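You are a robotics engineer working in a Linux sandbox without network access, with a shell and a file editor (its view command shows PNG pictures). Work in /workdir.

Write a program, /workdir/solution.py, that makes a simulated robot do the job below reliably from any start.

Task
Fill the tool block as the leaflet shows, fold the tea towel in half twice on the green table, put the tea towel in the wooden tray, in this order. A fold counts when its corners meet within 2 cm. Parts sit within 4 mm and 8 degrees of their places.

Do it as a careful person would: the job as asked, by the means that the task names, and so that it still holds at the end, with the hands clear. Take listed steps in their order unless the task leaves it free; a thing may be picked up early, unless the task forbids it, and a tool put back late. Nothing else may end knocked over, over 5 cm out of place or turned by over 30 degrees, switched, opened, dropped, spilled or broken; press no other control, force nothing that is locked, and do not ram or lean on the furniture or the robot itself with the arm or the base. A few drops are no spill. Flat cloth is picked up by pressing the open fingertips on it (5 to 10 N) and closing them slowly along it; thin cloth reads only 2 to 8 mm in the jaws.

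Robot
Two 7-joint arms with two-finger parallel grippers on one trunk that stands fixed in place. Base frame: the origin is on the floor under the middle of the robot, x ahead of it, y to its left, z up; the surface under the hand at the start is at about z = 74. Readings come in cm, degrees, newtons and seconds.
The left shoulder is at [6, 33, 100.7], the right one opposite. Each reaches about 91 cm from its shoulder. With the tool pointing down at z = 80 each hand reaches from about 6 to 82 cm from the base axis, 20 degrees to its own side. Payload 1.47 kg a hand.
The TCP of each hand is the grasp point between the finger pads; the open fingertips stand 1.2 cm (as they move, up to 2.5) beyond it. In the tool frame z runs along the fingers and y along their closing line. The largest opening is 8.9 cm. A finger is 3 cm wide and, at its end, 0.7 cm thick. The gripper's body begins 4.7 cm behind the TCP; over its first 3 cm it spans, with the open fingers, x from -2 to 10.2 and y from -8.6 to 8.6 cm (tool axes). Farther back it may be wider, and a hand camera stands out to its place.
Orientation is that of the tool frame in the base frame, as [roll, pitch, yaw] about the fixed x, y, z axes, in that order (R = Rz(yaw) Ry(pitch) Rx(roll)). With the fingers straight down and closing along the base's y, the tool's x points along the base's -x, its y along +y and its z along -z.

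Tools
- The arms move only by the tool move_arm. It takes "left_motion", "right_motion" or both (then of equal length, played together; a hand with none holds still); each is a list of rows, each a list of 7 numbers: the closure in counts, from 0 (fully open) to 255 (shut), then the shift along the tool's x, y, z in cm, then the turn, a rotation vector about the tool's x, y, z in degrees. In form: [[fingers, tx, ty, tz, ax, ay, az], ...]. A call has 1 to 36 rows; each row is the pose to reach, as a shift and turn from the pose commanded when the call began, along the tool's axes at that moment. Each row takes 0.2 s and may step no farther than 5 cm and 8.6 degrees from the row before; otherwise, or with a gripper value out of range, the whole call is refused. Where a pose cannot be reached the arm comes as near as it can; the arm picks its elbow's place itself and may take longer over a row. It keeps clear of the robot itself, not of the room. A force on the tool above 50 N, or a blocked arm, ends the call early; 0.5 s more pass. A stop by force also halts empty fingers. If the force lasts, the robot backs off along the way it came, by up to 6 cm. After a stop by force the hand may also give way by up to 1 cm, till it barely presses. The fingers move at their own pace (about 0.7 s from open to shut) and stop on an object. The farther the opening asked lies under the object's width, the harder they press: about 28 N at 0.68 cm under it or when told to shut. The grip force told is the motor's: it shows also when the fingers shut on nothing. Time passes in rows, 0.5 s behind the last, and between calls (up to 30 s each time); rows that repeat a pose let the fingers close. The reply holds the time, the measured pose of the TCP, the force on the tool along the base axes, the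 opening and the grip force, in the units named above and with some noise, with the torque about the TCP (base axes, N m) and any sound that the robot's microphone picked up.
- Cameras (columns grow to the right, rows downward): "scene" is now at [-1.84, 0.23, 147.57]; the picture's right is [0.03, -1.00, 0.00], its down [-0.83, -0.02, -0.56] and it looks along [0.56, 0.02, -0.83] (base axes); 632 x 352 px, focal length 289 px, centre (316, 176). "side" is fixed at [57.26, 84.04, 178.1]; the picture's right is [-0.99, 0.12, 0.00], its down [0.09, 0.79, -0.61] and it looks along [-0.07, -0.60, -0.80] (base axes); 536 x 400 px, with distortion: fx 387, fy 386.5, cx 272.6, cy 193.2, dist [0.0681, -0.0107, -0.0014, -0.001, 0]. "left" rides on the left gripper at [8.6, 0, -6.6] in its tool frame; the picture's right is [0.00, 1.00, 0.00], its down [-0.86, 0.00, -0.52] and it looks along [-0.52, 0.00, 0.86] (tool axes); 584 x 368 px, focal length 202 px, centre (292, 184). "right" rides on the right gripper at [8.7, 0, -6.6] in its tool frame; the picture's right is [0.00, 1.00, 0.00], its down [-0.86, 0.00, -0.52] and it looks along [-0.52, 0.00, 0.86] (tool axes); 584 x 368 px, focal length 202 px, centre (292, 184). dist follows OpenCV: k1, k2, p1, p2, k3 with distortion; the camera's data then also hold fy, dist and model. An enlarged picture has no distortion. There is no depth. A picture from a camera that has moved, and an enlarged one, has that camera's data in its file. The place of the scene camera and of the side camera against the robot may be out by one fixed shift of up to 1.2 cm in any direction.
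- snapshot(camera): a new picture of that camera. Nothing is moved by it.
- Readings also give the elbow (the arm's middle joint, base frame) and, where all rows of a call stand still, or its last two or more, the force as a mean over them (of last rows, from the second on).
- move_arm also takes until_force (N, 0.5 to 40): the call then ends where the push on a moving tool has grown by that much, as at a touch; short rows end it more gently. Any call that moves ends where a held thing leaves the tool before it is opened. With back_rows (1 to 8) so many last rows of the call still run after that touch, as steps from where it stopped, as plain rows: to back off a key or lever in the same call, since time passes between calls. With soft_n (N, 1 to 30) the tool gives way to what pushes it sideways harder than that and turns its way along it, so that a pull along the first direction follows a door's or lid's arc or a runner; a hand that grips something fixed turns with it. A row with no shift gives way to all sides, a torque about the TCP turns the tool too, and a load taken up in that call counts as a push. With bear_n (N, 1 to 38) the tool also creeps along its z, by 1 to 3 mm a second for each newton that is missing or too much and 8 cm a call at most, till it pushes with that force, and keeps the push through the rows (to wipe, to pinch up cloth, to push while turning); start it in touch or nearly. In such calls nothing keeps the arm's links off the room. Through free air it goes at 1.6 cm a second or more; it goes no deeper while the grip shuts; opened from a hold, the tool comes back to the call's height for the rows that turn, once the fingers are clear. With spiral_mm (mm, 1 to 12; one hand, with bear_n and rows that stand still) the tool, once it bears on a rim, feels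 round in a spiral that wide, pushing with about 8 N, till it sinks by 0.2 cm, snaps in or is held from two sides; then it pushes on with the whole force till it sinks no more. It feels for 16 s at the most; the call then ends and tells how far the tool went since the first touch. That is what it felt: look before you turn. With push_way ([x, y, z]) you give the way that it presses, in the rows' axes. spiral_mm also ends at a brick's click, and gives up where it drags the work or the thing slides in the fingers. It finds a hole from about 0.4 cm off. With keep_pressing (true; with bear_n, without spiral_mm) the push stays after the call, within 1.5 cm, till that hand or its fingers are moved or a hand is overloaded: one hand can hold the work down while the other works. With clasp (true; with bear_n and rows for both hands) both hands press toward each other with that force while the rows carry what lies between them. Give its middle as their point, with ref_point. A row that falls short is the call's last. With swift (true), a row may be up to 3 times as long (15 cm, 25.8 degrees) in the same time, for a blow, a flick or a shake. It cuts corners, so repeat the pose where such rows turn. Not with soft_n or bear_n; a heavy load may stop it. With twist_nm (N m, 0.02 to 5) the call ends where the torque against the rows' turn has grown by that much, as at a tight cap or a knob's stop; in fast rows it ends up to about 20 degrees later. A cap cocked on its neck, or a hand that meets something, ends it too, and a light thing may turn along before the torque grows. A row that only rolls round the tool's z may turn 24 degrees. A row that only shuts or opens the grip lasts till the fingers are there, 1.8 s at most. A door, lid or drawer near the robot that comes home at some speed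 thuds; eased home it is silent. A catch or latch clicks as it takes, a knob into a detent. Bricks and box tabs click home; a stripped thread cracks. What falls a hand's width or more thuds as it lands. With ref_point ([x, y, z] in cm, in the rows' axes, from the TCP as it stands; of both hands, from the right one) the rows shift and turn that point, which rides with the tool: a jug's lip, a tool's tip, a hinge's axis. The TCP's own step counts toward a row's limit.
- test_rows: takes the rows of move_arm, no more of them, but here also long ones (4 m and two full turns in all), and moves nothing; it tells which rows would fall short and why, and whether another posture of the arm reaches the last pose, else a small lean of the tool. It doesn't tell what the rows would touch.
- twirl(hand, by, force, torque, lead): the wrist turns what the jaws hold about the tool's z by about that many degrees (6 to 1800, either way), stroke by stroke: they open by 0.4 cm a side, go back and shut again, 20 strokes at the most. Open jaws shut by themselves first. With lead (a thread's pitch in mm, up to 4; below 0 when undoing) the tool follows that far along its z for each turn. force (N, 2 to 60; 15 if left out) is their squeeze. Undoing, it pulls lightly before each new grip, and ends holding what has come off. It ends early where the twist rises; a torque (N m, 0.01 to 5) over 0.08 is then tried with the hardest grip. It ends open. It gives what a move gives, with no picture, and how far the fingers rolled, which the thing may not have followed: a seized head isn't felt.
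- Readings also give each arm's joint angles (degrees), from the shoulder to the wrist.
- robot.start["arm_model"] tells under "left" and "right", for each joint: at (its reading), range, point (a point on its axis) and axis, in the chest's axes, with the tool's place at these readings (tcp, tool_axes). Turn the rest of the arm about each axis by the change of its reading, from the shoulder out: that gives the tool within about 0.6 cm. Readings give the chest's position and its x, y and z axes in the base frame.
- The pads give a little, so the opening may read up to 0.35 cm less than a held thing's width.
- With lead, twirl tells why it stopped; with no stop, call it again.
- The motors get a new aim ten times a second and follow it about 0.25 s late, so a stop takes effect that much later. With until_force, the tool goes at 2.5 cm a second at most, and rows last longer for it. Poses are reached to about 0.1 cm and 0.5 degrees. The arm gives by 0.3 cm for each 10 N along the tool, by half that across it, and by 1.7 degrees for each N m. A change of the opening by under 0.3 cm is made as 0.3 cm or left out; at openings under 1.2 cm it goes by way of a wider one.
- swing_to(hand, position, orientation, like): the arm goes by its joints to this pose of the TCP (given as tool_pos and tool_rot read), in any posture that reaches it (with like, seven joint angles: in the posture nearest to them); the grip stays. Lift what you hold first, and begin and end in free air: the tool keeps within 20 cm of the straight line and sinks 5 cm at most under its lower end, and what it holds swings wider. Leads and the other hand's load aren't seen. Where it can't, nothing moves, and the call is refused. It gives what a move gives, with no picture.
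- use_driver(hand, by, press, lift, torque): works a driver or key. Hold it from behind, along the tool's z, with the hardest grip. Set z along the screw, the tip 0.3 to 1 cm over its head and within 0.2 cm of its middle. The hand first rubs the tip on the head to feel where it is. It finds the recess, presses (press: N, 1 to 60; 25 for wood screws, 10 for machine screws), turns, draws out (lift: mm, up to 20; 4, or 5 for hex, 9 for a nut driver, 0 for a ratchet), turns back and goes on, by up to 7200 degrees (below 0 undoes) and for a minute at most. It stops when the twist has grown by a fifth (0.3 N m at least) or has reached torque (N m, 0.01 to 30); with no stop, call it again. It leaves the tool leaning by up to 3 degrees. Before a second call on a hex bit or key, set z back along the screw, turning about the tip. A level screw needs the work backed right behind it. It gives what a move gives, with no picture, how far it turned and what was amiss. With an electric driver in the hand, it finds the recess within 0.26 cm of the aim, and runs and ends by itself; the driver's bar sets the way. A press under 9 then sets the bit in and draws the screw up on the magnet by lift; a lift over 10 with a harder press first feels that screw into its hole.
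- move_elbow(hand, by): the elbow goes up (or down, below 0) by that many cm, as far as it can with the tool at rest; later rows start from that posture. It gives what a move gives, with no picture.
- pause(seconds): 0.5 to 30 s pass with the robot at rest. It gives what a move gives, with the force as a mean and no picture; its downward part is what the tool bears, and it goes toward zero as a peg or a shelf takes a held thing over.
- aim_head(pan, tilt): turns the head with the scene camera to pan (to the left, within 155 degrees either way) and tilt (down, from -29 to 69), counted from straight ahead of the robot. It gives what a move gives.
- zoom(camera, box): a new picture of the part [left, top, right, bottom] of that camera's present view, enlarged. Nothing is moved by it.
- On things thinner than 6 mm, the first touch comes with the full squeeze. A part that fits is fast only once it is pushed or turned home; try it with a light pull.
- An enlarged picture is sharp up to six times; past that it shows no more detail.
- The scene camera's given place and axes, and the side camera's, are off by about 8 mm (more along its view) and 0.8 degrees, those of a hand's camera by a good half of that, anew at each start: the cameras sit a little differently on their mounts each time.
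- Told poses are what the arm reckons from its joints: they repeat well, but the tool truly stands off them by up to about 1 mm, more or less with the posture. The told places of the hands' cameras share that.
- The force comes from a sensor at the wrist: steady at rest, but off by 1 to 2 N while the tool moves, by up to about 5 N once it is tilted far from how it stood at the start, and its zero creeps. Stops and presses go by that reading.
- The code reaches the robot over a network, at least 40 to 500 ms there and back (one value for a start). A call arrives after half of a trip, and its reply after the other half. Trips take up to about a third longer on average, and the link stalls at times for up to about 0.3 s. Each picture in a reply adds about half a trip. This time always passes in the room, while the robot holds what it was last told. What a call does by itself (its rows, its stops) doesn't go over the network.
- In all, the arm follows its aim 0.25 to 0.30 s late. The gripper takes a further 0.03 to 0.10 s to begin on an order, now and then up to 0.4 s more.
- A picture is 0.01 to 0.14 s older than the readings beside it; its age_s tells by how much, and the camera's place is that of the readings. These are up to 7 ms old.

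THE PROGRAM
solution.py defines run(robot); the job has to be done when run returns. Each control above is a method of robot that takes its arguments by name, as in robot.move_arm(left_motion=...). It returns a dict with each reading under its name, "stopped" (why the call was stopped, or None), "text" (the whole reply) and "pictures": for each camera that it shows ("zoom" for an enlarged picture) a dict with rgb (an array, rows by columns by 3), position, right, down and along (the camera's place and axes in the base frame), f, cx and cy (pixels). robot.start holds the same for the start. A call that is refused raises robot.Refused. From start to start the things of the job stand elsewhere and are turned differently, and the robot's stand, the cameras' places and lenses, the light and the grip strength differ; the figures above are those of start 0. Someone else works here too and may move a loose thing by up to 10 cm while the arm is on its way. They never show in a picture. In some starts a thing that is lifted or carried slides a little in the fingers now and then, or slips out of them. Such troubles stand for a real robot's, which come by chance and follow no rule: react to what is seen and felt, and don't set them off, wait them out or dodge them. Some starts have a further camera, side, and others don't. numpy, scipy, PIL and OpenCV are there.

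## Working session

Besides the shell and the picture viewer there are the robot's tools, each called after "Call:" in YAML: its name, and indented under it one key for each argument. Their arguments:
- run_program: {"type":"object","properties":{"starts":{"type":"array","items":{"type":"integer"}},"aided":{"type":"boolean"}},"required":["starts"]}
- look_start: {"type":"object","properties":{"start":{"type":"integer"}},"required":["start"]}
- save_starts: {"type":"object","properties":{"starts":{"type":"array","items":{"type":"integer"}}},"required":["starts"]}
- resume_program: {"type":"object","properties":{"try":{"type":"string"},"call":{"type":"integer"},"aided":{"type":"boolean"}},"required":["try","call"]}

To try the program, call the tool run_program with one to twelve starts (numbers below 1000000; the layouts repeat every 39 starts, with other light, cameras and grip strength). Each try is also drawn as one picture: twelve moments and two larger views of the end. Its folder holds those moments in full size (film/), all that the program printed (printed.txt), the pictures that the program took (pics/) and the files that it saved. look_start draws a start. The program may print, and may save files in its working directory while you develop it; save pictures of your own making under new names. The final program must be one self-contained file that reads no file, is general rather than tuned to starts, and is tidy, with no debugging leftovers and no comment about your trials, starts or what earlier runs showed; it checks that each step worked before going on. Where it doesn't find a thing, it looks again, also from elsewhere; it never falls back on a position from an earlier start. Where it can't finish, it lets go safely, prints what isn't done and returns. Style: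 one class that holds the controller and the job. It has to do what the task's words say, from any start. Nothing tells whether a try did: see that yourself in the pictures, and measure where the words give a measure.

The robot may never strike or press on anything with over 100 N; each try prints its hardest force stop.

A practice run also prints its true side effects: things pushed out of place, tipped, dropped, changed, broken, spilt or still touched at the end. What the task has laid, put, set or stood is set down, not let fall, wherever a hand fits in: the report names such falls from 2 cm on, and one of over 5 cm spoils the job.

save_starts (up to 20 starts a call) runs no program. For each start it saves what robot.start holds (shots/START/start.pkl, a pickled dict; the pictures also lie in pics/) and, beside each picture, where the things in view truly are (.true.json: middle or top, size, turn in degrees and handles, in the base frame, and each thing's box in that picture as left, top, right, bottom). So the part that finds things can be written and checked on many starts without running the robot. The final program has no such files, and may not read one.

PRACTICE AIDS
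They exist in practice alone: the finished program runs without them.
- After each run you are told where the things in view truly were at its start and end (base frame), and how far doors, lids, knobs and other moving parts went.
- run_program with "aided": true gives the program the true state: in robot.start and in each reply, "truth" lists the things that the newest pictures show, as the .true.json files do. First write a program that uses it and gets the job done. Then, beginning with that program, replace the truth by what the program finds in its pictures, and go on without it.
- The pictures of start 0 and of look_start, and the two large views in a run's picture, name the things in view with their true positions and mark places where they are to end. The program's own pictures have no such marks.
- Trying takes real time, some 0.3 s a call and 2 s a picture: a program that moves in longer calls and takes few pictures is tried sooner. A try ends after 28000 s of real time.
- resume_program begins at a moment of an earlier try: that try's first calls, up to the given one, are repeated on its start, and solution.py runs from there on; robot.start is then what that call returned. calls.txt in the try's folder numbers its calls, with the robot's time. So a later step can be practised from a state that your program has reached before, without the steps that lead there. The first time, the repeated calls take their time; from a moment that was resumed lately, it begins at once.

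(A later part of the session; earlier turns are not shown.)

```bash
cd /workdir && wc -l src/*.py && cat src/a_head.py src/e_job.py
```

```text
   82 src/a_head.py
  322 src/b_geo.py
  284 src/c_find.py
  220 src/d_arm.py
  733 src/e_job.py
    4 src/z_tail.py
 1645 total
"""Fill the tool block, fold the tea towel twice and lay it in the wooden tray.

Lengths are in cm and angles in degrees (joint angles in radians). Places are in the base frame,
unless they are said to be in the hand's frame or in a thing's own. A hand pose is a pair
(position, rotation matrix); the pose of a thing that stands on the table is (x, y, yaw).
"""
from functools import lru_cache, partial
from itertools import compress, islice, product
from types import SimpleNamespace as Record

import cv2
import numpy as np
from scipy import ndimage
from scipy.optimize import least_squares
from scipy.spatial.transform import Rotation

X, Y, Z = np.eye(3)
DOWN = np.diag([-1.0, 1.0, -1.0])
HANDS = ("left", "right")
OTHER = {"left": "right", "right": "left"}
FULL_OPENING = 8.9
LIFT = 2.5
LINK_RADIUS = 7.0
STRETCHED = np.radians(36)
TABLE = 74.0
TABLE_SIZE = (78.0, 118.0)

# The leaflet: each part goes into the hole with the ring of its own colour. First the tools,
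# handle down and flat heads in line with the row, then the vials, cap up.
TOOLS = {"red": "spade", "blue": "rake", "yellow": "tamper", "purple": "brush", "pink": "dibber"}
VIALS = {"grey": "gravel vial", "orange": "sand vial", "black": "charcoal vial",
         "white": "chalk vial", "brown": "bark vial"}
NAMES = {**TOOLS, **VIALS}
FLAT_HEADS = ("red", "blue", "purple")
TOOL = Record(radius=0.75, length=15.2, handle=8.5, hole_depth=3.2, ring=1.385, row=2.65,
              hover=5.0, release=1.3)
VIAL = Record(radius=1.5, length=6.0, cap_radius=1.35, cap=1.2, hole_depth=1.6, ring=2.09, row=-1.75,
              hover=5.5, release=0.55)
KIND = {**dict.fromkeys(TOOLS, TOOL), **dict.fromkeys(VIALS, VIAL)}
BLOCK_SIZE = np.array([24.0, 9.2, 4.0])
HOLES = {colour: np.array([4.7 * (i % 5 - 2), kind.row, BLOCK_SIZE[2]])
         for i, (colour, kind) in enumerate(KIND.items())}
LEAFLET_SIZE = np.array([19.3, 42.0, 26.5])
TRAY_SIZE = np.array([26.0, 20.0, 2.8])
TRAY_FLOOR = 0.5
TOWEL_SIZE = np.array([40.3, 28.1])
FOLDED_SIZES = np.array([TOWEL_SIZE, (40.3, 14.4), (20.3, 14.6)])

# Cloth is pinched by an edge. The inner fingertip pins it, so far in (bite), while the outer one
# comes along the table and turns the edge up. For each number of folds: the press (N) that keeps
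# all layers from sliding, and how high the inner fingertip then stands on them.
PINCH = Record(bite=4.0, opening=5.5, inset=6.0, slack=1.0, press=(7, 7, 20), step=(0.0, 0.21, 0.33))

# Places from which a hand looks over the table: x, y, height above the table and yaw.
VIEWPOINTS = (("left", 42, 32, 28, 10), ("right", 38, -28, 32, -5), ("left", 56, 8, 26, -5),
              ("right", 56, -18, 26, 0), ("left", 36, 4, 34, -10), ("left", 56, 46, 26, 25),
              ("right", 54, -36, 26, -30), ("right", 66, -8, 24, 5), ("left", 40, 20, 24, 90),
              ("right", 42, -8, 24, -90), ("left", 44, 40, 24, 170), ("right", 44, -20, 24, -170))

# Colours, with the table's green as the white balance: hue (None for greys) and its tolerance,
# range of saturation, range of log brightness against the table nearby.
COLOURS = {
    "green": (-131, 30, (0.13, 0.6), (-1.2, 0.6)),
    "red": (-5, 15, (0.44, 3.0), (-1.8, 0.7)),
    "blue": (126, 22, (0.28, 3.0), (-1.8, 0.8)),
    "yellow": (-79, 9, (0.50, 3.0), (-1.0, 0.9)),
    "purple": (62, 19, (0.28, 3.0), (-1.8, 0.8)),
    "pink": (25, 15, (0.22, 0.9), (-0.9, 1.0)),
    "orange": (-61, 10, (0.50, 1.8), (-0.6, 0.8)),
    "brown": (-36, 16, (0.20, 0.9), (-1.4, 0.08)),
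    "grey": (None, 0, (-1, 0.11), (-0.25, 0.48)),
    "white": (None, 0, (-1, 0.11), (0.48, 2.0)),
    "black": (None, 0, (-1, 0.16), (-4.0, -0.25)),
    "wood": (-55, 14, (0.24, 0.9), (-1.3, 0.7)),
    "paper": (None, 0, (-1, 0.15), (0.0, 2.0)),
    "stripe": (-6, 26, (0.08, 1.0), (-0.6, 1.0)),
}
NEUTRAL = np.array([0.19, 0.22], np.float32)

# Views from above share one grid over everything within reach: rows along x, columns along y.
CELL = 0.25
GRID = np.stack(np.meshgrid(np.arange(15, 115, CELL), np.arange(-85, 75, CELL), indexing="ij"), axis=-1)


# -------------------------------------------------------------------------------------- the job

class Job:
    """The controller of both arms, what they have seen on the table, and the steps of the job.

    A step that finds that it didn't work raises RuntimeError; the job then looks and tries anew.
    """

    def __init__(self, robot):
        self.robot, self.reading = robot, robot.start
        self.arms = {hand: arm_chain(robot.start, hand) for hand in HANDS}
        self.opening = {hand: self.width(hand) for hand in HANDS}
        self.lens = {hand: (robot.start["pictures"][hand]["position"] - self.pose(hand)[0]) @ self.pose(hand)[1]
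                     for hand in HANDS}
        self.mount = {hand: np.zeros(6) for hand in HANDS}
        self.balance = dict.fromkeys(HANDS)
        self.load = dict.fromkeys(HANDS)
        self.seen = {}
        self.seated = set()
        self.failures = dict.fromkeys(KIND, 0)

    # ---------------------------------------------------------------------- readings and motion

    def pose(self, hand):
        axes = Rotation.from_euler("xyz", self.reading[f"{hand}_tool_rot"], degrees=True).as_matrix()
        return np.array(self.reading[f"{hand}_tool_pos"]), axes

    def joints(self, hand):
        return np.radians([self.reading[f"{hand}_joint angles"]])

    def width(self, hand):
        return self.reading[f"{hand}_width"]

    def send(self, paths, **options):
        """One call of move_arm, with a row for each pose of the hands' paths."""
        motions = {}
        for hand, path in paths.items():
            position, axes = self.pose(hand)
            openings = np.broadcast_to(self.opening[hand], len(path))
            motions[f"{hand}_motion"] = [
                [round(255 * (1 - min(opening / FULL_OPENING, 1))), *((p - position) @ axes).tolist(),
                 *np.degrees(turn_between(axes, r) @ axes).tolist()] for (p, r), opening in zip(path, openings)]
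            self.opening[hand] = float(openings[-1])
        self.reading = self.robot.move_arm(**motions, **options)
        return self.reading["stopped"]

    def move(self, hand, poses, step=4.0, **options):
        """Goes through the poses in straight lines; gives the reason if it was stopped."""
        path = [self.pose(hand)]
        for pose in poses:
            if norm(pose[0] - path[-1][0]) > 0.02 or norm(turn_between(path[-1][1], pose[1])) > 0.002:
                path += between(path[-1], pose, step, 6.5) + [pose]
        for first in range(1, len(path), 22):
            rows = path[first:first + 22]
            if self.send({hand: rows + rows[-1:]}, **options):
                return self.reading["stopped"]
        return None

    def glide(self, ways, step, **options):
        """Takes the hands through their poses together without a halt; gives the reason if it was stopped."""
        paths = {hand: [self.pose(hand)] for hand in ways}
        for poses in zip(*ways.values()):
            count = max(len(between(paths[hand][-1], pose, step, 6.5)) for hand, pose in zip(ways, poses))
            for hand, pose in zip(ways, poses):
                paths[hand] += between(paths[hand][-1], pose, step, 6.5, count)
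        for first in range(1, max(map(len, paths.values())), 35):
            rows = {hand: path[first:first + 35] for hand, path in paths.items()}
            if self.send({hand: path + path[-1:] for hand, path in rows.items()}, **options):
                return self.reading["stopped"]
        return None

    def go(self, hand, poses, step=4.0, **options):
        """A move that has to get there."""
        stopped = self.move(hand, poses, step, **options)
        position, axes = self.pose(hand)
        if stopped or norm(position - poses[-1][0]) > 0.7 or norm(turn_between(axes, poses[-1][1])) > 0.05:
            raise RuntimeError(f"the {hand} hand didn't get through ({stopped or 'it fell short'})")

    def set_opening(self, hand, opening):
        if abs(opening - self.opening[hand]) > 0.01:
            self.opening[hand] = opening
            self.send({hand: [self.pose(hand)]})

    def obstacles(self, hand, without=()):
        """What this hand has to keep clear of."""
        bodies = [solid((60, 0, TABLE - 20), np.eye(3), (200, 200, 20), -0.3)]
        if "near edge" in self.seen:
            bodies.append(solid((self.where("near edge") + TABLE_SIZE[0] + 20, 0, 120), np.eye(3), (20, 200, 80)))
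        if "right edge" in self.seen:
            bodies.append(solid((60, self.where("right edge") - 20, 120), np.eye(3), (200, 20, 80), 1.0))
        for name, size, margin in (("block", BLOCK_SIZE, 0.0), ("tray", TRAY_SIZE, 1.0)):
            if name in self.seen and name not in without:
                pose = self.where(name)
                bodies.append(solid(place(pose, Z * size[2] / 2), turn(Z, pose[2]), size / 2, margin))
        if "leaflet" in self.seen:
            pose, (depth, width, height) = self.where("leaflet"), LEAFLET_SIZE
            for side in (-1, 1):
                axes = turn(Z, pose[2]) @ turn(Y, -side * np.degrees(np.arctan2(depth / 2, height)))
                half = (0.1, width / 2 + 0.7, np.hypot(depth / 2, height) / 2)
                bodies.append(solid(place(pose, (side * depth / 4, 0, height / 2)), axes, half, 0.7))
        for colour in KIND.keys() - set(without):
            if colour in self.seated:
                bodies += part_solids(colour, self.seat(colour), turn(Z, self.where("block")[2]))
            elif colour in self.seen:
                foot, axis = self.where(colour)
                bodies += part_solids(colour, foot, frame_along(axis), 0.1)
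        if "other arm" in without:
            return bodies
        other = OTHER[hand]
        position, axes = self.pose(other)
        bodies.append(solid(position + axes @ (3, 0, -8), axes, (8, 8.6, 10.5), 2.0))
        links = link_points(self.arms[other], self.joints(other))[0]
        return bodies + [solid(point, np.eye(3), (0, 0, 0), LINK_RADIUS + 2) for point in links[2:]]

    def path_is_safe(self, hand, path, bodies):
        """Whether the arm's links stay clear along a joint path, or at least come little nearer."""
        links = link_points(self.arms[hand], path)
        needed = min(LINK_RADIUS, clearance(links[:1], bodies, LINK_RADIUS) - 0.3)
        return clearance(links, bodies, LINK_RADIUS) >= needed

    def good_postures(self, hand, poses, bodies):
        """Joint angles at the first pose from which the arm can follow the others, best first."""
        arm = self.arms[hand]

        def merit(path):
            return ease(arm, path) - 2 * abs(path[0] - self.joints(hand)).max()

        for path in sorted(postures(arm, poses), key=merit, reverse=True):
            if clearance(link_points(arm, path), bodies, LINK_RADIUS + 1) > LINK_RADIUS + 0.7:
                yield path[0]

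    def can_follow(self, hand, poses, without=()):
        bodies = self.obstacles(hand, [*without, "other arm"])
        return next(self.good_postures(hand, poses, bodies), None) is not None

    def route_to(self, hand, goal, then, bodies):
        """A clear route to the goal that lets the arm go on through then, and the ease of it all."""
        start = self.pose(hand)
        for route in islice(free_routes(start, goal, self.width(hand), bodies, self.load[hand]), 6):
            for path in follow(self.arms[hand], self.joints(hand), [start, *route]):
                for onward in follow(self.arms[hand], path[-1:], [goal, *then]):
                    if self.path_is_safe(hand, np.vstack([path, onward]), bodies):
                        return route, ease(self.arms[hand], onward)
        return None, -np.inf

    def travel(self, hand, goal, then=()):
        """Takes the hand to the goal through free air, in a posture that can go on through then."""
        bodies = self.obstacles(hand)
        route, merit = self.route_to(hand, goal, then, bodies)
        if route and merit < 45 and not self.load[hand]:
            best = max((ease(self.arms[hand], path) for path in postures(self.arms[hand], [goal, *then])), default=0)
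            wanting = merit < best - 15
        else:
            wanting = route is None
        if wanting:
            self.change_posture(hand, goal, then, bodies)
            route = self.route_to(hand, goal, then, bodies)[0]
        if route is None:
            raise RuntimeError(f"the {hand} hand has no clear way")
        self.go(hand, route, 3.0 if self.load[hand] else 4.5)

    def change_posture(self, hand, goal, then, bodies):
        """Swings the arm, high above the table, into a posture that suits the goal, if it can."""
        start, rest = self.pose(hand), perch(goal)
        for spot in (perch(start), shifted(start, max(TABLE + 24 - start[0][2], 0) * Z)):
            route = self.route_to(hand, spot, (), bodies)[0]
            if route:
                self.go(hand, route, 4.5)
                break
        else:
            return
        for route in islice(free_routes(rest, goal, self.width(hand), bodies, self.load[hand]), 4):
            for posture in self.good_postures(hand, [rest, *route, *then], bodies):
                line = np.linspace(self.joints(hand)[0], posture, 25)
                poses = list(zip(*forward(self.arms[hand], line)[:2]))
                if self.path_is_safe(hand, line, bodies) and hand_clearance(poses, self.width(hand), bodies, self.load[hand]) > 2:
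                    self.swing(hand, rest, posture)
                    return

    def swing(self, hand, pose, posture):
        angles = Rotation.from_matrix(pose[1]).as_euler("xyz", degrees=True)
        self.reading = self.robot.swing_to(hand=hand, position=pose[0].tolist(), orientation=angles.tolist(),
                                           like=np.degrees(posture).tolist())
        if self.reading["stopped"]:
            raise RuntimeError(f"the {hand} arm was stopped in its swing ({self.reading['stopped']})")

    def park(self, hand):
        side = self.arms[hand].side
        spot = np.array([34.0, 48.0 if side > 0 else -36.0, TABLE + 30])
        if norm(self.pose(hand)[0] - spot) > 1:
            self.travel(hand, (spot, hand_axes(30 * side)))

    # ----------------------------------------------------------------------------------- looking

    def eye(self, hand):
        position, axes = self.pose(hand)
        return position + axes @ self.lens[hand]

    def calibrate(self, hand):
        """Finds how the hand's camera really sits, from the open fingers in its picture."""
        self.set_opening(hand, FULL_OPENING)
        for box in ([117, 130, 467, 350], [92, 110, 492, 362], [0, 0, 584, 368]):
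            raw = self.robot.zoom(camera=hand, box=box)["pictures"]["zoom"]
            pic = develop(raw, self.eye(hand), np.zeros(6), self.balance[hand])
< truncated lines 297-543 >
...d(self.pose(hand), 0.12 * Z)])
        self.set_opening(hand, 2 * kind.radius + 0.4)
        self.set_opening(hand, 0.0)
        del self.seen[colour]
        if abs(self.width(hand) - 2 * kind.radius) > 0.35:
            self.set_opening(hand, plan.opening)
            raise RuntimeError(f"the fingers didn't close on the {NAMES[colour]}")
        self.load[hand] = load_of(colour, self.pose(hand), foot, axis)
        self.load[hand].aside = plan.aside
        self.go(hand, [shifted(self.pose(hand), LIFT * Z)], 1.0)

    def rise(self, hand):
        """Lifts a hand that is down among the things straight up."""
        if self.pose(hand)[0][2] < TABLE + 5:
            self.move(hand, [shifted(self.pose(hand), 4 * Z)], 1.0, until_force=8)

    def measure_load(self, pic, hand):
        """Finds how the part sits in the fingers now."""
        (position, axes), load = self.pose(hand), self.load[hand]
        foot, axis, share = fit_part(pic, load.colour, position + axes @ load.foot, axes @ load.axis,
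                                     axes, (0.3, 0.08, 0.3, 3))
        if share > 0.4:
            load.foot, load.axis = (foot - position) @ axes, axis @ axes

    def choose_way(self, hand, ways):
        return next((way for way in islice(ways, 12) if self.can_follow(hand, way)), None)

    def insert(self, way):
        """Carries the left hand's load over its hole, aims it by sight, sets it in and lets go."""
        hand, load = "left", self.load["left"]
        colour, kind = load.colour, KIND[load.colour]
        aside = heading(way[1][1] @ Y) - 90 - self.where("block")[2]
        self.make_room(hand, way)
        self.travel(hand, way[0], way[1:])
        for _ in range(4):
            pic = self.picture(hand)
            self.measure_load(pic, hand)
            if not self.note_block(pic, hand):
                raise RuntimeError("the block isn't in sight")
            home = pose_for(load, self.seat(colour), self.where("block")[2] + aside, upright_lean(load))
            above = shifted(home, (kind.hole_depth + 0.7) * Z)
            miss = above[0] - self.pose(hand)[0]
            if norm(miss[:2]) > 2:
                return
            self.go(hand, [shifted(above, max(-miss[2], 0) * Z), above], 1.0, until_force=5)
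            if norm(miss) < 0.25:
                break
        self.move(hand, [shifted(home, -0.7 * Z)], 0.3, until_force=5)
        if self.pose(hand)[0][2] > home[0][2] + 0.6:
            self.move(hand, [shifted(above, 1.5 * Z)], 1.0)
            raise RuntimeError(f"the {NAMES[colour]} didn't go into its hole")
        self.let_go(hand, 2 * kind.radius + kind.release)
        self.move(hand, [shifted(self.pose(hand), -6 * home[1][:, 2])], 1.5)
        if not self.is_seated(self.picture(hand), colour):
            raise RuntimeError(f"the {NAMES[colour]} doesn't stand in its hole")
        self.seated.add(colour)

    def let_go(self, hand, opening):
        self.set_opening(hand, opening)
        self.load[hand] = None

    def is_seated(self, pic, colour):
        seat = self.seat(colour)
        foot, axis, share = fit_part(pic, colour, seat, Z, hand_axes(self.where("block")[2] - 90), (0.2, 0.2, 0.5, 1))
        return share > 0.3 and norm(foot - seat) < 0.7

    def set_aside(self, hand, way):
        load = self.load[hand]
        kind = KIND[load.colour]
        self.make_room(hand, way)
        self.travel(hand, way[0], way[1:])
        self.measure_load(self.picture(hand), hand)
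        self.move(hand, [shifted(way[1], -0.8 * Z)], 0.3, until_force=4)
        position, axes = self.pose(hand)
        self.let_go(hand, 2 * kind.radius + 1.5)
        self.remember(load.colour, (position + axes @ load.foot, axes @ load.axis), 40)
        self.go(hand, [shifted((position, axes), kind.hover * Z)], 1.5)

    def deliver(self, hand):
        """Seats the load; where that can't be done from this grasp, sets it down for another."""
        load = self.load[hand]
        way = None if load.aside else self.choose_way(hand, self.ways_to_hole(load))
        if way:
            return self.insert(way)
        position, axes = self.pose(hand)
        way = self.choose_way(hand, self.ways_aside(hand, load, position + axes @ load.foot))
        if way is None:
            raise RuntimeError(f"there is no free spot for the {NAMES[load.colour]}")
        return self.set_aside(hand, way)

    def next_plan(self):
        """The plan for the next part, or for one that stands in its way."""
        due = [colour for colour in (TOOLS if TOOLS.keys() - self.seated else VIALS) if colour in self.seen]
        due.sort(key=lambda colour: norm(self.where(colour)[0] - self.seat("yellow")))
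        near = [colour for colour in KIND if colour in self.seen and colour not in due
                and any(norm(self.where(colour)[0] - self.where(other)[0]) < 12 for other in due)]
        for aside, colours in ((False, due), (True, due + near)):
            for colour in colours:
                plan = self.plan(colour, aside)
                if plan:
                    return plan
        raise RuntimeError("no part that is due can be taken")

    def fill_block(self):
        troubles = 0
        for _ in range(150):
            if len(self.seated) == len(KIND):
                return
            try:
                carrying = [hand for hand in HANDS if self.load[hand]]
                if carrying:
                    self.deliver(carrying[0])
                else:
                    self.survey()
                    self.pick(self.next_plan())
            except (RuntimeError, self.robot.Refused) as trouble:
                print(f"Trying again: {trouble}.")
                troubles += 1
                if troubles > 20:
                    break
                self.check_loads()
        raise RuntimeError("the block isn't filled")

    def check_loads(self):
        for hand, load in self.load.items():
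            if load and self.width(hand) < 2 * KIND[load.colour].radius - 0.6:
                self.load[hand] = None

    # ------------------------------------------------------------------------------------ the towel

    def look_at_towel(self):
        """The corners of the towel, seen from above it; the tray is noted on the way."""
        self.park("left")
        self.set_opening("right", 0.0)
        for shift in ((0, 0, 0), (0, 0, 5), (-4, -10, 8), (6, 10, 8)):
            x, y = self.where("towel")[:2]
            spot = np.array([max(x - 4, 33), np.clip(y, -30, 10), TABLE + 27]) + shift
            self.travel("right", (spot, hand_axes(0)))
            pic = self.picture("right")
            self.note_tray(pic)

            def allowed(points):
                return self.open_table(points, 0, ("block", "leaflet")) & self.before_leaflet(pic, points)

            self.remember("towel", *find_towel(pic, allowed), moved=True)
            corners = towel_corners(pic, allowed, 0.3)
            if corners is not None:
                return corners
        raise RuntimeError("the towel isn't in sight")

    def load_share(self, hand, edge, rest):
        """How the fingertips share the press: from -1 (all on the outer one) to 1 (all on the inner)."""
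        force, torque = self.wrench(hand) - rest
        torque = 100 * torque - np.cross(self.pose(hand)[1][:, 2] * fingertip(PINCH.opening), force)
        return np.clip(torque @ np.cross(edge.inward, Z) / (max(force[2], 3) * PINCH.opening / 2), -1, 1)

    def wrench(self, hand):
        return np.array([self.reading[f"{hand}_ft_force"], self.reading[f"{hand}_ft_torque"]])

    def pinch(self, edges, onward, corners, folds):
        """Pinches all layers of the towel at an edge for each hand, in postures that can go onward."""
        steps, press = dict.fromkeys(edges, PINCH.step[folds]), PINCH.press[folds]
        for hand, edge in edges.items():
            down = pinch_pose(edge, PINCH.opening, steps[hand])
            self.opening[hand] = PINCH.opening
            self.travel(hand, shifted(down, 8 * Z), [down, *onward[hand]])
        if not towel_lies_at(self.picture("right"), corners, 1.1 + 0.4 * folds):
            raise RuntimeError("the towel isn't where it was seen")
        rest, sunk = {hand: self.wrench(hand) for hand in edges}, {}
        for tries_left in (3, 2, 1, 0):
            down = {hand: pinch_pose(edge, PINCH.opening, steps[hand]) for hand, edge in edges.items()}
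            self.glide({hand: [shifted(pose, 0.5 * Z)] for hand, pose in down.items()}, 2.0)
            self.send({hand: [self.pose(hand)] * 7 for hand in edges}, bear_n=press)
            sunk = {hand: self.pose(hand)[0] - pose[0] for hand, pose in down.items()}
            faults = {hand: self.load_share(hand, edge, rest[hand]) - 0.5 for hand, edge in edges.items()}
            if not tries_left or not folds or max(map(abs, faults.values())) < 0.4:
                break
            steps = {hand: steps[hand] + 0.13 * faults[hand] for hand in edges}
        if max(abs(shift[2]) for shift in sunk.values()) > 0.7:
            raise RuntimeError("the fingertips don't rest on the towel")
        openings = np.r_[np.linspace(PINCH.opening, 0, 15)[1:], 0, 0]
        self.opening.update(dict.fromkeys(edges, openings))
        if self.send({hand: [shifted(pinch_pose(edge, opening, steps[hand]), sunk[hand]) for opening in openings]
                      for hand, edge in edges.items()}, bear_n=press):
            self.send({hand: [self.pose(hand)] * 3 for hand in edges})
        if min(map(self.width, edges)) < 0.1:
            raise RuntimeError("the fingers took no cloth")

    def draw(self, ways, step=1.5):
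        """Moves the pinched towel, which has to stay in the fingers."""
        stopped = self.glide(ways, step)
        if stopped or min(map(self.width, ways)) < 0.1:
            raise RuntimeError(f"the towel didn't come along ({stopped or 'the fingers are empty'})")

    def release_cloth(self, hands, stroke=None):
        """Opens the fingers slowly, strokes the turned-up edge flat if asked to, and lifts the hands."""
        self.opening.update(dict.fromkeys(hands, np.linspace(1.5, 4.2, 5)))
        self.send({hand: [self.pose(hand)] * 5 for hand in hands})
        if stroke is not None:
            low = {hand: shifted(self.pose(hand), stroke[2] * Z) for hand in hands}
            self.glide({hand: [shifted(pose, share * stroke * (1, 1, 0)) for share in (0.07, 1)] for hand, pose in low.items()}, 0.7)
        self.glide({hand: [shifted(self.pose(hand), max(TABLE + 12 - self.pose(hand)[0][2], 1) * Z)] for hand in hands}, 3.0)

    def fold_lengthwise(self, corners):
        """Both hands draw the towel a little off the table's edge and lay its far edge on the near one."""
        near_right, far_right, far_left, near_left = corners
        leftward = unit(far_left + near_left - far_right - near_right)
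        inward, half = np.cross(Z, leftward), TOWEL_SIZE / 2
        middle = (far_left + far_right) / 2 + inward * half[1]
        near = min(near_left[0], near_right[0])
        pull = max(2.0, 30 - near, self.where("near edge") + 3.5 - near)
        edges, ways = {}, {}
        for hand in ("right", "left"):
            side = self.arms[hand].side
            line = middle + side * leftward * (half[0] - PINCH.inset)
            edge = edges[hand] = cloth_edge(side, line - inward * half[1], inward)
            start = edge.spot - inward * (pull + 0.5)
            end = line + inward * (half[1] - PINCH.bite - pull + PINCH.slack) - 0.5 * leftward
            ways[hand] = [tip_pose(start + 0.8 * Z, edge.axes), *fold_way(start, end, 10, 1.2, edge.axes)]
        self.pinch(edges, {hand: [*way, shifted(way[-1], 7 * inward)] for hand, way in ways.items()}, corners, 0)
        self.draw({hand: way[:1] for hand, way in ways.items()}, 1.0)
        self.draw({hand: way[1:] for hand, way in ways.items()})
        self.release_cloth(HANDS, 7 * inward - 0.3 * Z)
        self.remember("towel", np.r_[(middle + inward * (half[1] / 2 - pull))[:2], heading(leftward)], 1, True)

    def fold_across(self, corners):
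        """The right hand lays the left end of the once folded towel on its right end."""
        near_right, far_right, far_left, near_left = corners
        inward = unit(near_right - near_left)
        aside = np.cross(Z, inward) * PINCH.inset
        edge = cloth_edge(-1, near_left + aside, inward)
        way = fold_way(edge.spot - 0.5 * inward, near_right + aside - PINCH.bite * inward, 15, 2.0, edge.axes)
        self.pinch({"right": edge}, {"right": [*way, shifted(way[-1], 7 * inward), shifted(way[-1], 7 * inward + 8 * Z)]}, corners, 1)
        self.draw({"right": way})
        bodies = self.obstacles("right", ["other arm"])[1:]
        reach = next((r for r in (7, 6, 5) if hand_clearance([shifted(way[-1], r * inward)], 4.2, bodies) > 0), 4.2)
        self.release_cloth(["right"], reach * inward - 0.5 * Z)
        self.remember("towel", np.r_[(corners.mean(axis=0) + 10 * inward)[:2], heading(inward)], 1, True)

    def lay_in_tray(self, corners):
        """The right hand draws the folded towel by its closed far edge into the tray."""
        near_right, far_right, far_left, near_left = corners
        inward = np.cross(Z, unit(far_left - far_right))
        point = far_right + 0.47 * (far_left - far_right)
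        edge = cloth_edge(-1, point, inward)
        way = tray_way(edge, ((near_left + near_right) / 2 - point) @ inward, self.where("tray"))
        self.pinch({"right": edge}, {"right": way}, corners, 2)
        self.draw({"right": way})
        self.release_cloth(["right"])
        self.remember("towel", self.where("tray"), 1, True)

    def put_towel_away(self):
        """Folds the towel twice and lays it in the tray, choosing each step by how the towel lies."""
        for _ in range(9):
            try:
                corners = self.look_at_towel()
                folds = folds_of(corners)
                if folds is None:
                    raise RuntimeError("the towel lies askew")
                if folds == 2 and within_footprint(self.where("tray"), TRAY_SIZE, corners).all():
                    return
                (self.fold_lengthwise, self.fold_across, self.lay_in_tray)[folds](corners)
            except (RuntimeError, self.robot.Refused) as trouble:
                print(f"Trying again: {trouble}.")
                self.release_cloth([hand for hand in HANDS if self.pose(hand)[0][2] < TABLE + 20] or ["right"])
        raise RuntimeError("the towel isn't folded and in the tray")

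    def look_round(self):
        for hand in HANDS:
            self.calibrate(hand)
        pictures = {hand: self.picture(hand, self.robot.start["pictures"][hand]) for hand in HANDS}
        for hand, pic in pictures.items():
            self.note_furniture(pic, hand)
        for pic in pictures.values():
            self.note_parts(pic)
        self.survey(4)

    def run(self):
        self.look_round()
        self.fill_block()
        self.put_towel_away()
```

```bash
cd /workdir && sed -n 188,465p src/e_job.py
```

```text
    def park(self, hand):
        side = self.arms[hand].side
        spot = np.array([34.0, 48.0 if side > 0 else -36.0, TABLE + 30])
        if norm(self.pose(hand)[0] - spot) > 1:
            self.travel(hand, (spot, hand_axes(30 * side)))

    # ----------------------------------------------------------------------------------- looking

    def eye(self, hand):
        position, axes = self.pose(hand)
        return position + axes @ self.lens[hand]

    def calibrate(self, hand):
        """Finds how the hand's camera really sits, from the open fingers in its picture."""
        self.set_opening(hand, FULL_OPENING)
        for box in ([117, 130, 467, 350], [92, 110, 492, 362], [0, 0, 584, 368]):
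            raw = self.robot.zoom(camera=hand, box=box)["pictures"]["zoom"]
            pic = develop(raw, self.eye(hand), np.zeros(6), self.balance[hand])
            mount = fit_mount(pic, self.pose(hand), self.width(hand))
            if mount is not None:
                self.mount[hand] = mount
                return True
        return False

    def picture(self, hand, raw=None):
        """A picture of the hand's camera, with the robot and the leaflet marked as not free."""
        raw = raw or self.robot.snapshot(camera=hand)["pictures"][hand]
        pic = develop(raw, self.eye(hand), self.mount[hand], self.balance[hand])
        self.balance[hand] = pic.balance
        for seen_hand in HANDS:
            position, axes = self.pose(seen_hand)
            pieces = hand_pieces(round(self.width(seen_hand), 1))
            for piece in pieces[:-3] if seen_hand == hand else pieces:
                pic.free *= 1 - silhouette(pic, position + piece @ axes.T, 0.1 if seen_hand == hand else 1.0)
        links = link_points(self.arms[OTHER[hand]], self.joints(OTHER[hand]))[0]
        for ends in zip(links, links[1:]):
            pic.free *= 1 - silhouette(pic, np.array(ends), LINK_RADIUS)
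        return pic

    def where(self, name):
        return self.seen[name].place

    def seat(self, colour):
        """Where the part's foot stands when it is home in its hole."""
        return place(self.where("block"), HOLES[colour] - KIND[colour].hole_depth * Z)

    def remember(self, name, found, doubt, moved=False):
        """Keeps a sighting, unless an earlier one, still believed, was much surer."""
        if found is not None and (moved or name not in self.seen or doubt < 1.3 * self.seen[name].doubt):
            self.seen[name] = Record(place=found, doubt=doubt)

    def without_parts(self, pic, hand):
        """The picture with the seated parts and the hand's load marked as not free."""
        clouds = [part_points(colour, self.seat(colour), Z) for colour in self.seated]
        if self.load[hand]:
            (position, axes), load = self.pose(hand), self.load[hand]
            clouds.append(position + part_points(load.colour, load.foot, load.axis) @ axes.T)
        return covered(pic, clouds, 0.1)

    def note_block(self, pic, hand):
        """Finds the block where it was, else anywhere in the picture; tells whether it did."""
        pose, moved = None, False
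        if "block" in self.seen:
            pose = fit_block(self.without_parts(pic, hand), self.where("block"))
        if pose is None:
            pose = search_block(pic, partial(self.before_leaflet, pic))
            pose = None if pose is None else fit_block(pic, pose)
            moved = pose is not None and "block" in self.seen and norm((pose - self.where("block"))[:2]) > 2
        if pose is None:
            return False
        self.remember("block", pose, max(norm(place(pose, Z) - pic.origin), 28), moved)
        return True

    def before_leaflet(self, pic, points):
        """Which points on the table the leaflet doesn't hide in this picture."""
        points = np.asarray(points)[..., :2]
        if "leaflet" not in self.seen or not points.size:
            return np.ones(points.shape[:-1], bool)
        pose = self.where("leaflet")
        hidden = silhouette(pic, place(pose, leaflet_points()), 0.5).astype(np.float32)
        pixels = project(pic, np.concatenate([points, np.full_like(points[..., :1], TABLE + 2)], axis=-1))
        return (sample(hidden, pixels) < 0.5) | ((points - pose[:2]) @ turn(Z, pose[2])[:2, 0] < -LEAFLET_SIZE[0] / 2)

    def open_table(self, points, margin=0.5, things=("block", "tray", "leaflet", "towel")):
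        """Which points lie on the table, clear of these things."""
        points = np.asarray(points)
        good = np.ones(points.shape[:-1], bool)
        for axis, name in enumerate(("near edge", "right edge")):
            if name in self.seen:
                good &= abs(points[..., axis] - self.where(name) - TABLE_SIZE[axis] / 2) < TABLE_SIZE[axis] / 2 - margin + 2
        sizes = {"block": BLOCK_SIZE, "tray": TRAY_SIZE, "leaflet": LEAFLET_SIZE, "towel": TOWEL_SIZE}
        for name in self.seen.keys() & things:
            good &= ~within_footprint(self.where(name)[:3], sizes[name], points, margin)
        return good

    def note_furniture(self, pic, hand):
        for name, edge in zip(("near edge", "right edge"), find_table(pic)):
            if edge is not None and (name not in self.seen or edge < self.where(name)):
                self.remember(name, edge, 1)
        if "near edge" in self.seen:
            pose, score = find_leaflet(pic, self.where("near edge"))
            self.remember("leaflet", pose, 1.5 / max(score, 0.01) ** 3, score > 0.65)
        self.note_block(pic, hand)
        self.note_tray(pic)
        self.remember("towel", *find_towel(pic, lambda points: self.before_leaflet(pic, points)
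                                           & self.open_table(points, 0, ("block", "leaflet"))))

    def note_tray(self, pic):
        tray = find_tray(pic, self.where("block") if "block" in self.seen else None)
        if tray is not None:
            moved = "tray" in self.seen and norm((tray - self.where("tray"))[:2]) > 2
            self.remember("tray", tray, norm(place(tray, Z) - pic.origin), moved)

    def note_parts(self, pic, expected=None, anywhere=False):
        """Takes over what the picture shows of the loose parts; gives the colours that it found."""
        things = ["block", "tray", "leaflet"] + ([] if anywhere else ["towel"])

        def allowed(points):
            return self.open_table(points, -0.3, things) & self.before_leaflet(pic, points)

        held = {load.colour for load in self.load.values() if load}
        loose = [colour for colour in KIND if colour not in self.seated | held]
        found = {colour: find_tool(pic, colour, allowed) for colour in loose if colour in TOOLS}
        ground = np.ones_like(pic.free) if anywhere else colour_map(pic, "green")
        found.update({colour: (foot, Z) for colour, foot in find_vials(pic, loose, allowed, ground).items()})
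        for colour in loose:
            if colour in self.seen and shows_bare_table(pic, colour, *self.where(colour)):
                del self.seen[colour]
            if found.get(colour):
                self.remember(colour, found[colour], max(norm(found[colour][0] - pic.origin), 25))
        return {colour for colour in found if found[colour] and self.where(colour) is found[colour]}

    def missing(self):
        held = {load.colour for load in self.load.values() if load}
        wanted = ["near edge", "right edge", "leaflet", "block", "tray", "towel", *KIND]
        return [name for name in wanted if name not in self.seen.keys() | self.seated | held]

    def survey(self, least=0):
        """Looks from one place after another, so many at the least, till nothing is missing."""
        for count, (hand, x, y, height, yaw) in enumerate(VIEWPOINTS):
            if count >= least and not self.missing():
                return
            goal = np.array([x, y, TABLE + height]), hand_axes(yaw)
            if self.load[hand]:
                continue
            if abs(self.pose(OTHER[hand])[0][1] - y) < 36:
                self.park(OTHER[hand])
            self.set_opening(hand, 0.0)
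            try:
                self.travel(hand, goal)
            except RuntimeError as trouble:
                print(f"Leaving out a viewpoint: {trouble}.")
            pic = self.picture(hand)
            self.note_furniture(pic, hand)
            self.note_parts(pic, anywhere=count >= 6)

    # ------------------------------------------------------------------------- planning for parts

    def ways_to_hole(self, load):
        """Ways to seat the load: the hand's poses above the hole, at home, drawn back and off."""
        lean, row = upright_lean(load), wrap(self.where("block")[2] - 90, 180)
        bodies = self.obstacles("left", [load.colour, "other arm"])
        opening = 2 * KIND[load.colour].radius + KIND[load.colour].release
        if not -25 < lean < 60:
            return
        for aside in (0, 180) if load.colour in FLAT_HEADS else (0, -10, 10, -20, 20, 180):
            home = pose_for(load, self.seat(load.colour), row + aside, lean)
            way = [shifted(home, (KIND[load.colour].hole_depth + 4.5) * Z), home, shifted(home, -6 * home[1][:, 2])]
            if (hand_clearance(way[:2], 2 * KIND[load.colour].radius, bodies) > 0.05
                    and hand_clearance(way[1:], opening, bodies) > -0.1):
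                yield way + [(way[-1][0] - 4 * X + 3 * Z, hand_axes(row + aside, min(lean, 10)))]

    def ways_aside(self, hand, load, origin):
        """Ways to set the load down on a free spot from which the left hand takes it easily."""
        kind, bodies = KIND[load.colour], self.obstacles(hand, [load.colour, "other arm"])
        spots = np.c_[GRID[::8, ::8].reshape(-1, 2), np.full(GRID[::8, ::8].size // 2, TABLE)]
        reach = np.linalg.norm((spots - self.arms["left"].points[0])[:, :2], axis=1)
        spots = spots[self.open_table(spots, 3.5) & (reach > 28) & (reach < 69) & (np.linalg.norm(spots - origin, axis=1) > 4)]
        room = np.min([distance_to(body, spots + 2 * Z) for body in bodies[1:]], axis=0)
        cost = np.linalg.norm(spots - origin, axis=1) - 4 * np.minimum(room, 7)
        for spot in spots[np.argsort(cost)][room[np.argsort(cost)] > 3.5][:60:3]:
            if kind is VIAL:
                foot, axis, lean = spot, Z, upright_lean(load)
                yaws = heading(spot - self.arms[hand].points[0]) + np.array([0, -30, 30, -70, 70])
            else:
                foot, axis = spot + Z * kind.radius - 6 * Y, Y
                lean = wrap(upright_lean(load) - 90, 180)
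                yaws = [90 - heading(hand_axes(0, lean) @ load.axis)]
                if not self.open_table([foot, foot + kind.length * axis], 1.5).all():
                    continue
            if next(self.takings("left", load.colour, foot, axis, self.ways_to_hole), None) is None:
                continue
            for yaw in yaws:
                home = pose_for(load, foot, yaw, lean)
                way = [shifted(home, 3 * Z), home, shifted(home, kind.hover * Z)]
                if hand_clearance(way, 2 * kind.radius + 1.5, bodies[1:]) > 0.6:
                    yield way

    def takings(self, hand, colour, foot, axis, ways):
        """Grasps of a part, roomiest first, each with the poses that go on through one of ways(load)."""
        kind, bodies, shoulder = KIND[colour], self.obstacles(hand, [colour, "other arm"]), self.arms[hand].points[0]
        grasps, onward = [], {}
        for yaw, lean in grasp_angles(colour, axis, heading(foot - shoulder)):
            pose = grasp_pose(colour, foot, axis, yaw, lean)
            if norm(pose[0] - 24.7 * pose[1][:, 2] - shoulder) < 72:
                grasps.append((yaw, lean, pose))
        for spare, needed in ((1.9, 0.7), (1.3, 0.3), (0.8, 0.0)):
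            for yaw, lean, pose in grasps:
                hover, opening = shifted(pose, kind.hover * Z), 2 * kind.radius + spare
                if lean in onward and not onward[lean] or hand_clearance([hover, pose], opening, bodies[1:]) < needed:
                    continue
                load = load_of(colour, pose, foot, axis)
                if lean not in onward:
                    onward[lean] = list(islice(ways(load), 3))
                for way in onward[lean]:
                    yield Record(hand=hand, colour=colour, yaw=yaw, lean=lean, opening=opening, load=load,
                                 poses=[hover, pose, shifted(pose, LIFT * Z)], way=way)

    def plan(self, colour, aside=False):
        """A way to take the part and seat it, or else to set it aside; None if there is none."""
        foot, axis = self.where(colour)
        hands = sorted(HANDS, key=lambda hand: norm(foot - self.arms[hand].points[0]) - 12 * (hand == "left"))
        for hand in hands if aside else ["left"]:
            bodies = self.obstacles(hand, [colour, "other arm"])
            ways = partial(self.ways_aside, hand, origin=foot) if aside else self.ways_to_hole
            for plan in islice(self.takings(hand, colour, foot, axis, ways), 40):
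                if not self.can_follow(hand, plan.poses + plan.way, [colour]):
                    continue
                for route in islice(free_routes(plan.poses[-1], plan.way[0], 2 * KIND[colour].radius, bodies, plan.load), 2):
                    if self.can_follow(hand, plan.poses + route + plan.way, [colour]):
                        plan.poses, plan.aside = plan.poses + route + plan.way, aside
                        return plan
        return None

    # -------------------------------------------------------------------------- filling the block

    def make_room(self, hand, poses):
        """Parks the other hand if it is anywhere near these poses."""
        other = self.pose(OTHER[hand])[0]
        if min(norm((pose[0] - other)[:2]) for pose in dense([self.pose(hand), *poses], 5, 180)) < 42:
            self.park(OTHER[hand])

    def pick(self, plan):
        hand, colour, kind = plan.hand, plan.colour, KIND[plan.colour]
        planned_axis = self.where(colour)[1]
        self.make_room(hand, plan.poses)
        self.rise(hand)
        self.set_opening(hand, plan.opening)
        self.travel(hand, plan.poses[0], plan.poses[1:])
        if colour not in self.note_parts(self.picture(hand), colour):
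            self.seen.pop(colour, None)
            raise RuntimeError(f"the {NAMES[colour]} isn't where it was seen")
        foot, axis = self.where(colour)
        lying = axis[2] < 0.7
        yaw = plan.yaw + (wrap(heading(axis) - heading(planned_axis)) if lying else 0)
        grasp = grasp_pose(colour, foot, axis, yaw, plan.lean)
        hover = shifted(grasp, kind.hover * Z)
        if (norm(grasp[0] - plan.poses[1][0]) > 1.5 or abs(yaw - plan.yaw) > 8
                or hand_clearance([hover, grasp], plan.opening, self.obstacles(hand, [colour])[1:]) < 0):
            return
        self.go(hand, [hover])
        self.go(hand, [shifted(grasp, 0.6 * Z * lying)], 0.5, until_force=4)
        if lying:
            self.move(hand, [shifted(grasp, -0.9 * Z)], 0.15, until_force=4)
            self.move(hand, [shifted(self.pose(hand), 0.12 * Z)])
        self.set_opening(hand, 2 * kind.radius + 0.4)
        self.set_opening(hand, 0.0)
        del self.seen[colour]
        if abs(self.width(hand) - 2 * kind.radius) > 0.35:
            self.set_opening(hand, plan.opening)
            raise RuntimeError(f"the fingers didn't close on the {NAMES[colour]}")
        self.load[hand] = load_of(colour, self.pose(hand), foot, axis)
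        self.load[hand].aside = plan.aside
        self.go(hand, [shifted(self.pose(hand), LIFT * Z)], 1.0)

    def rise(self, hand):
        """Lifts a hand that is down among the things straight up."""
```

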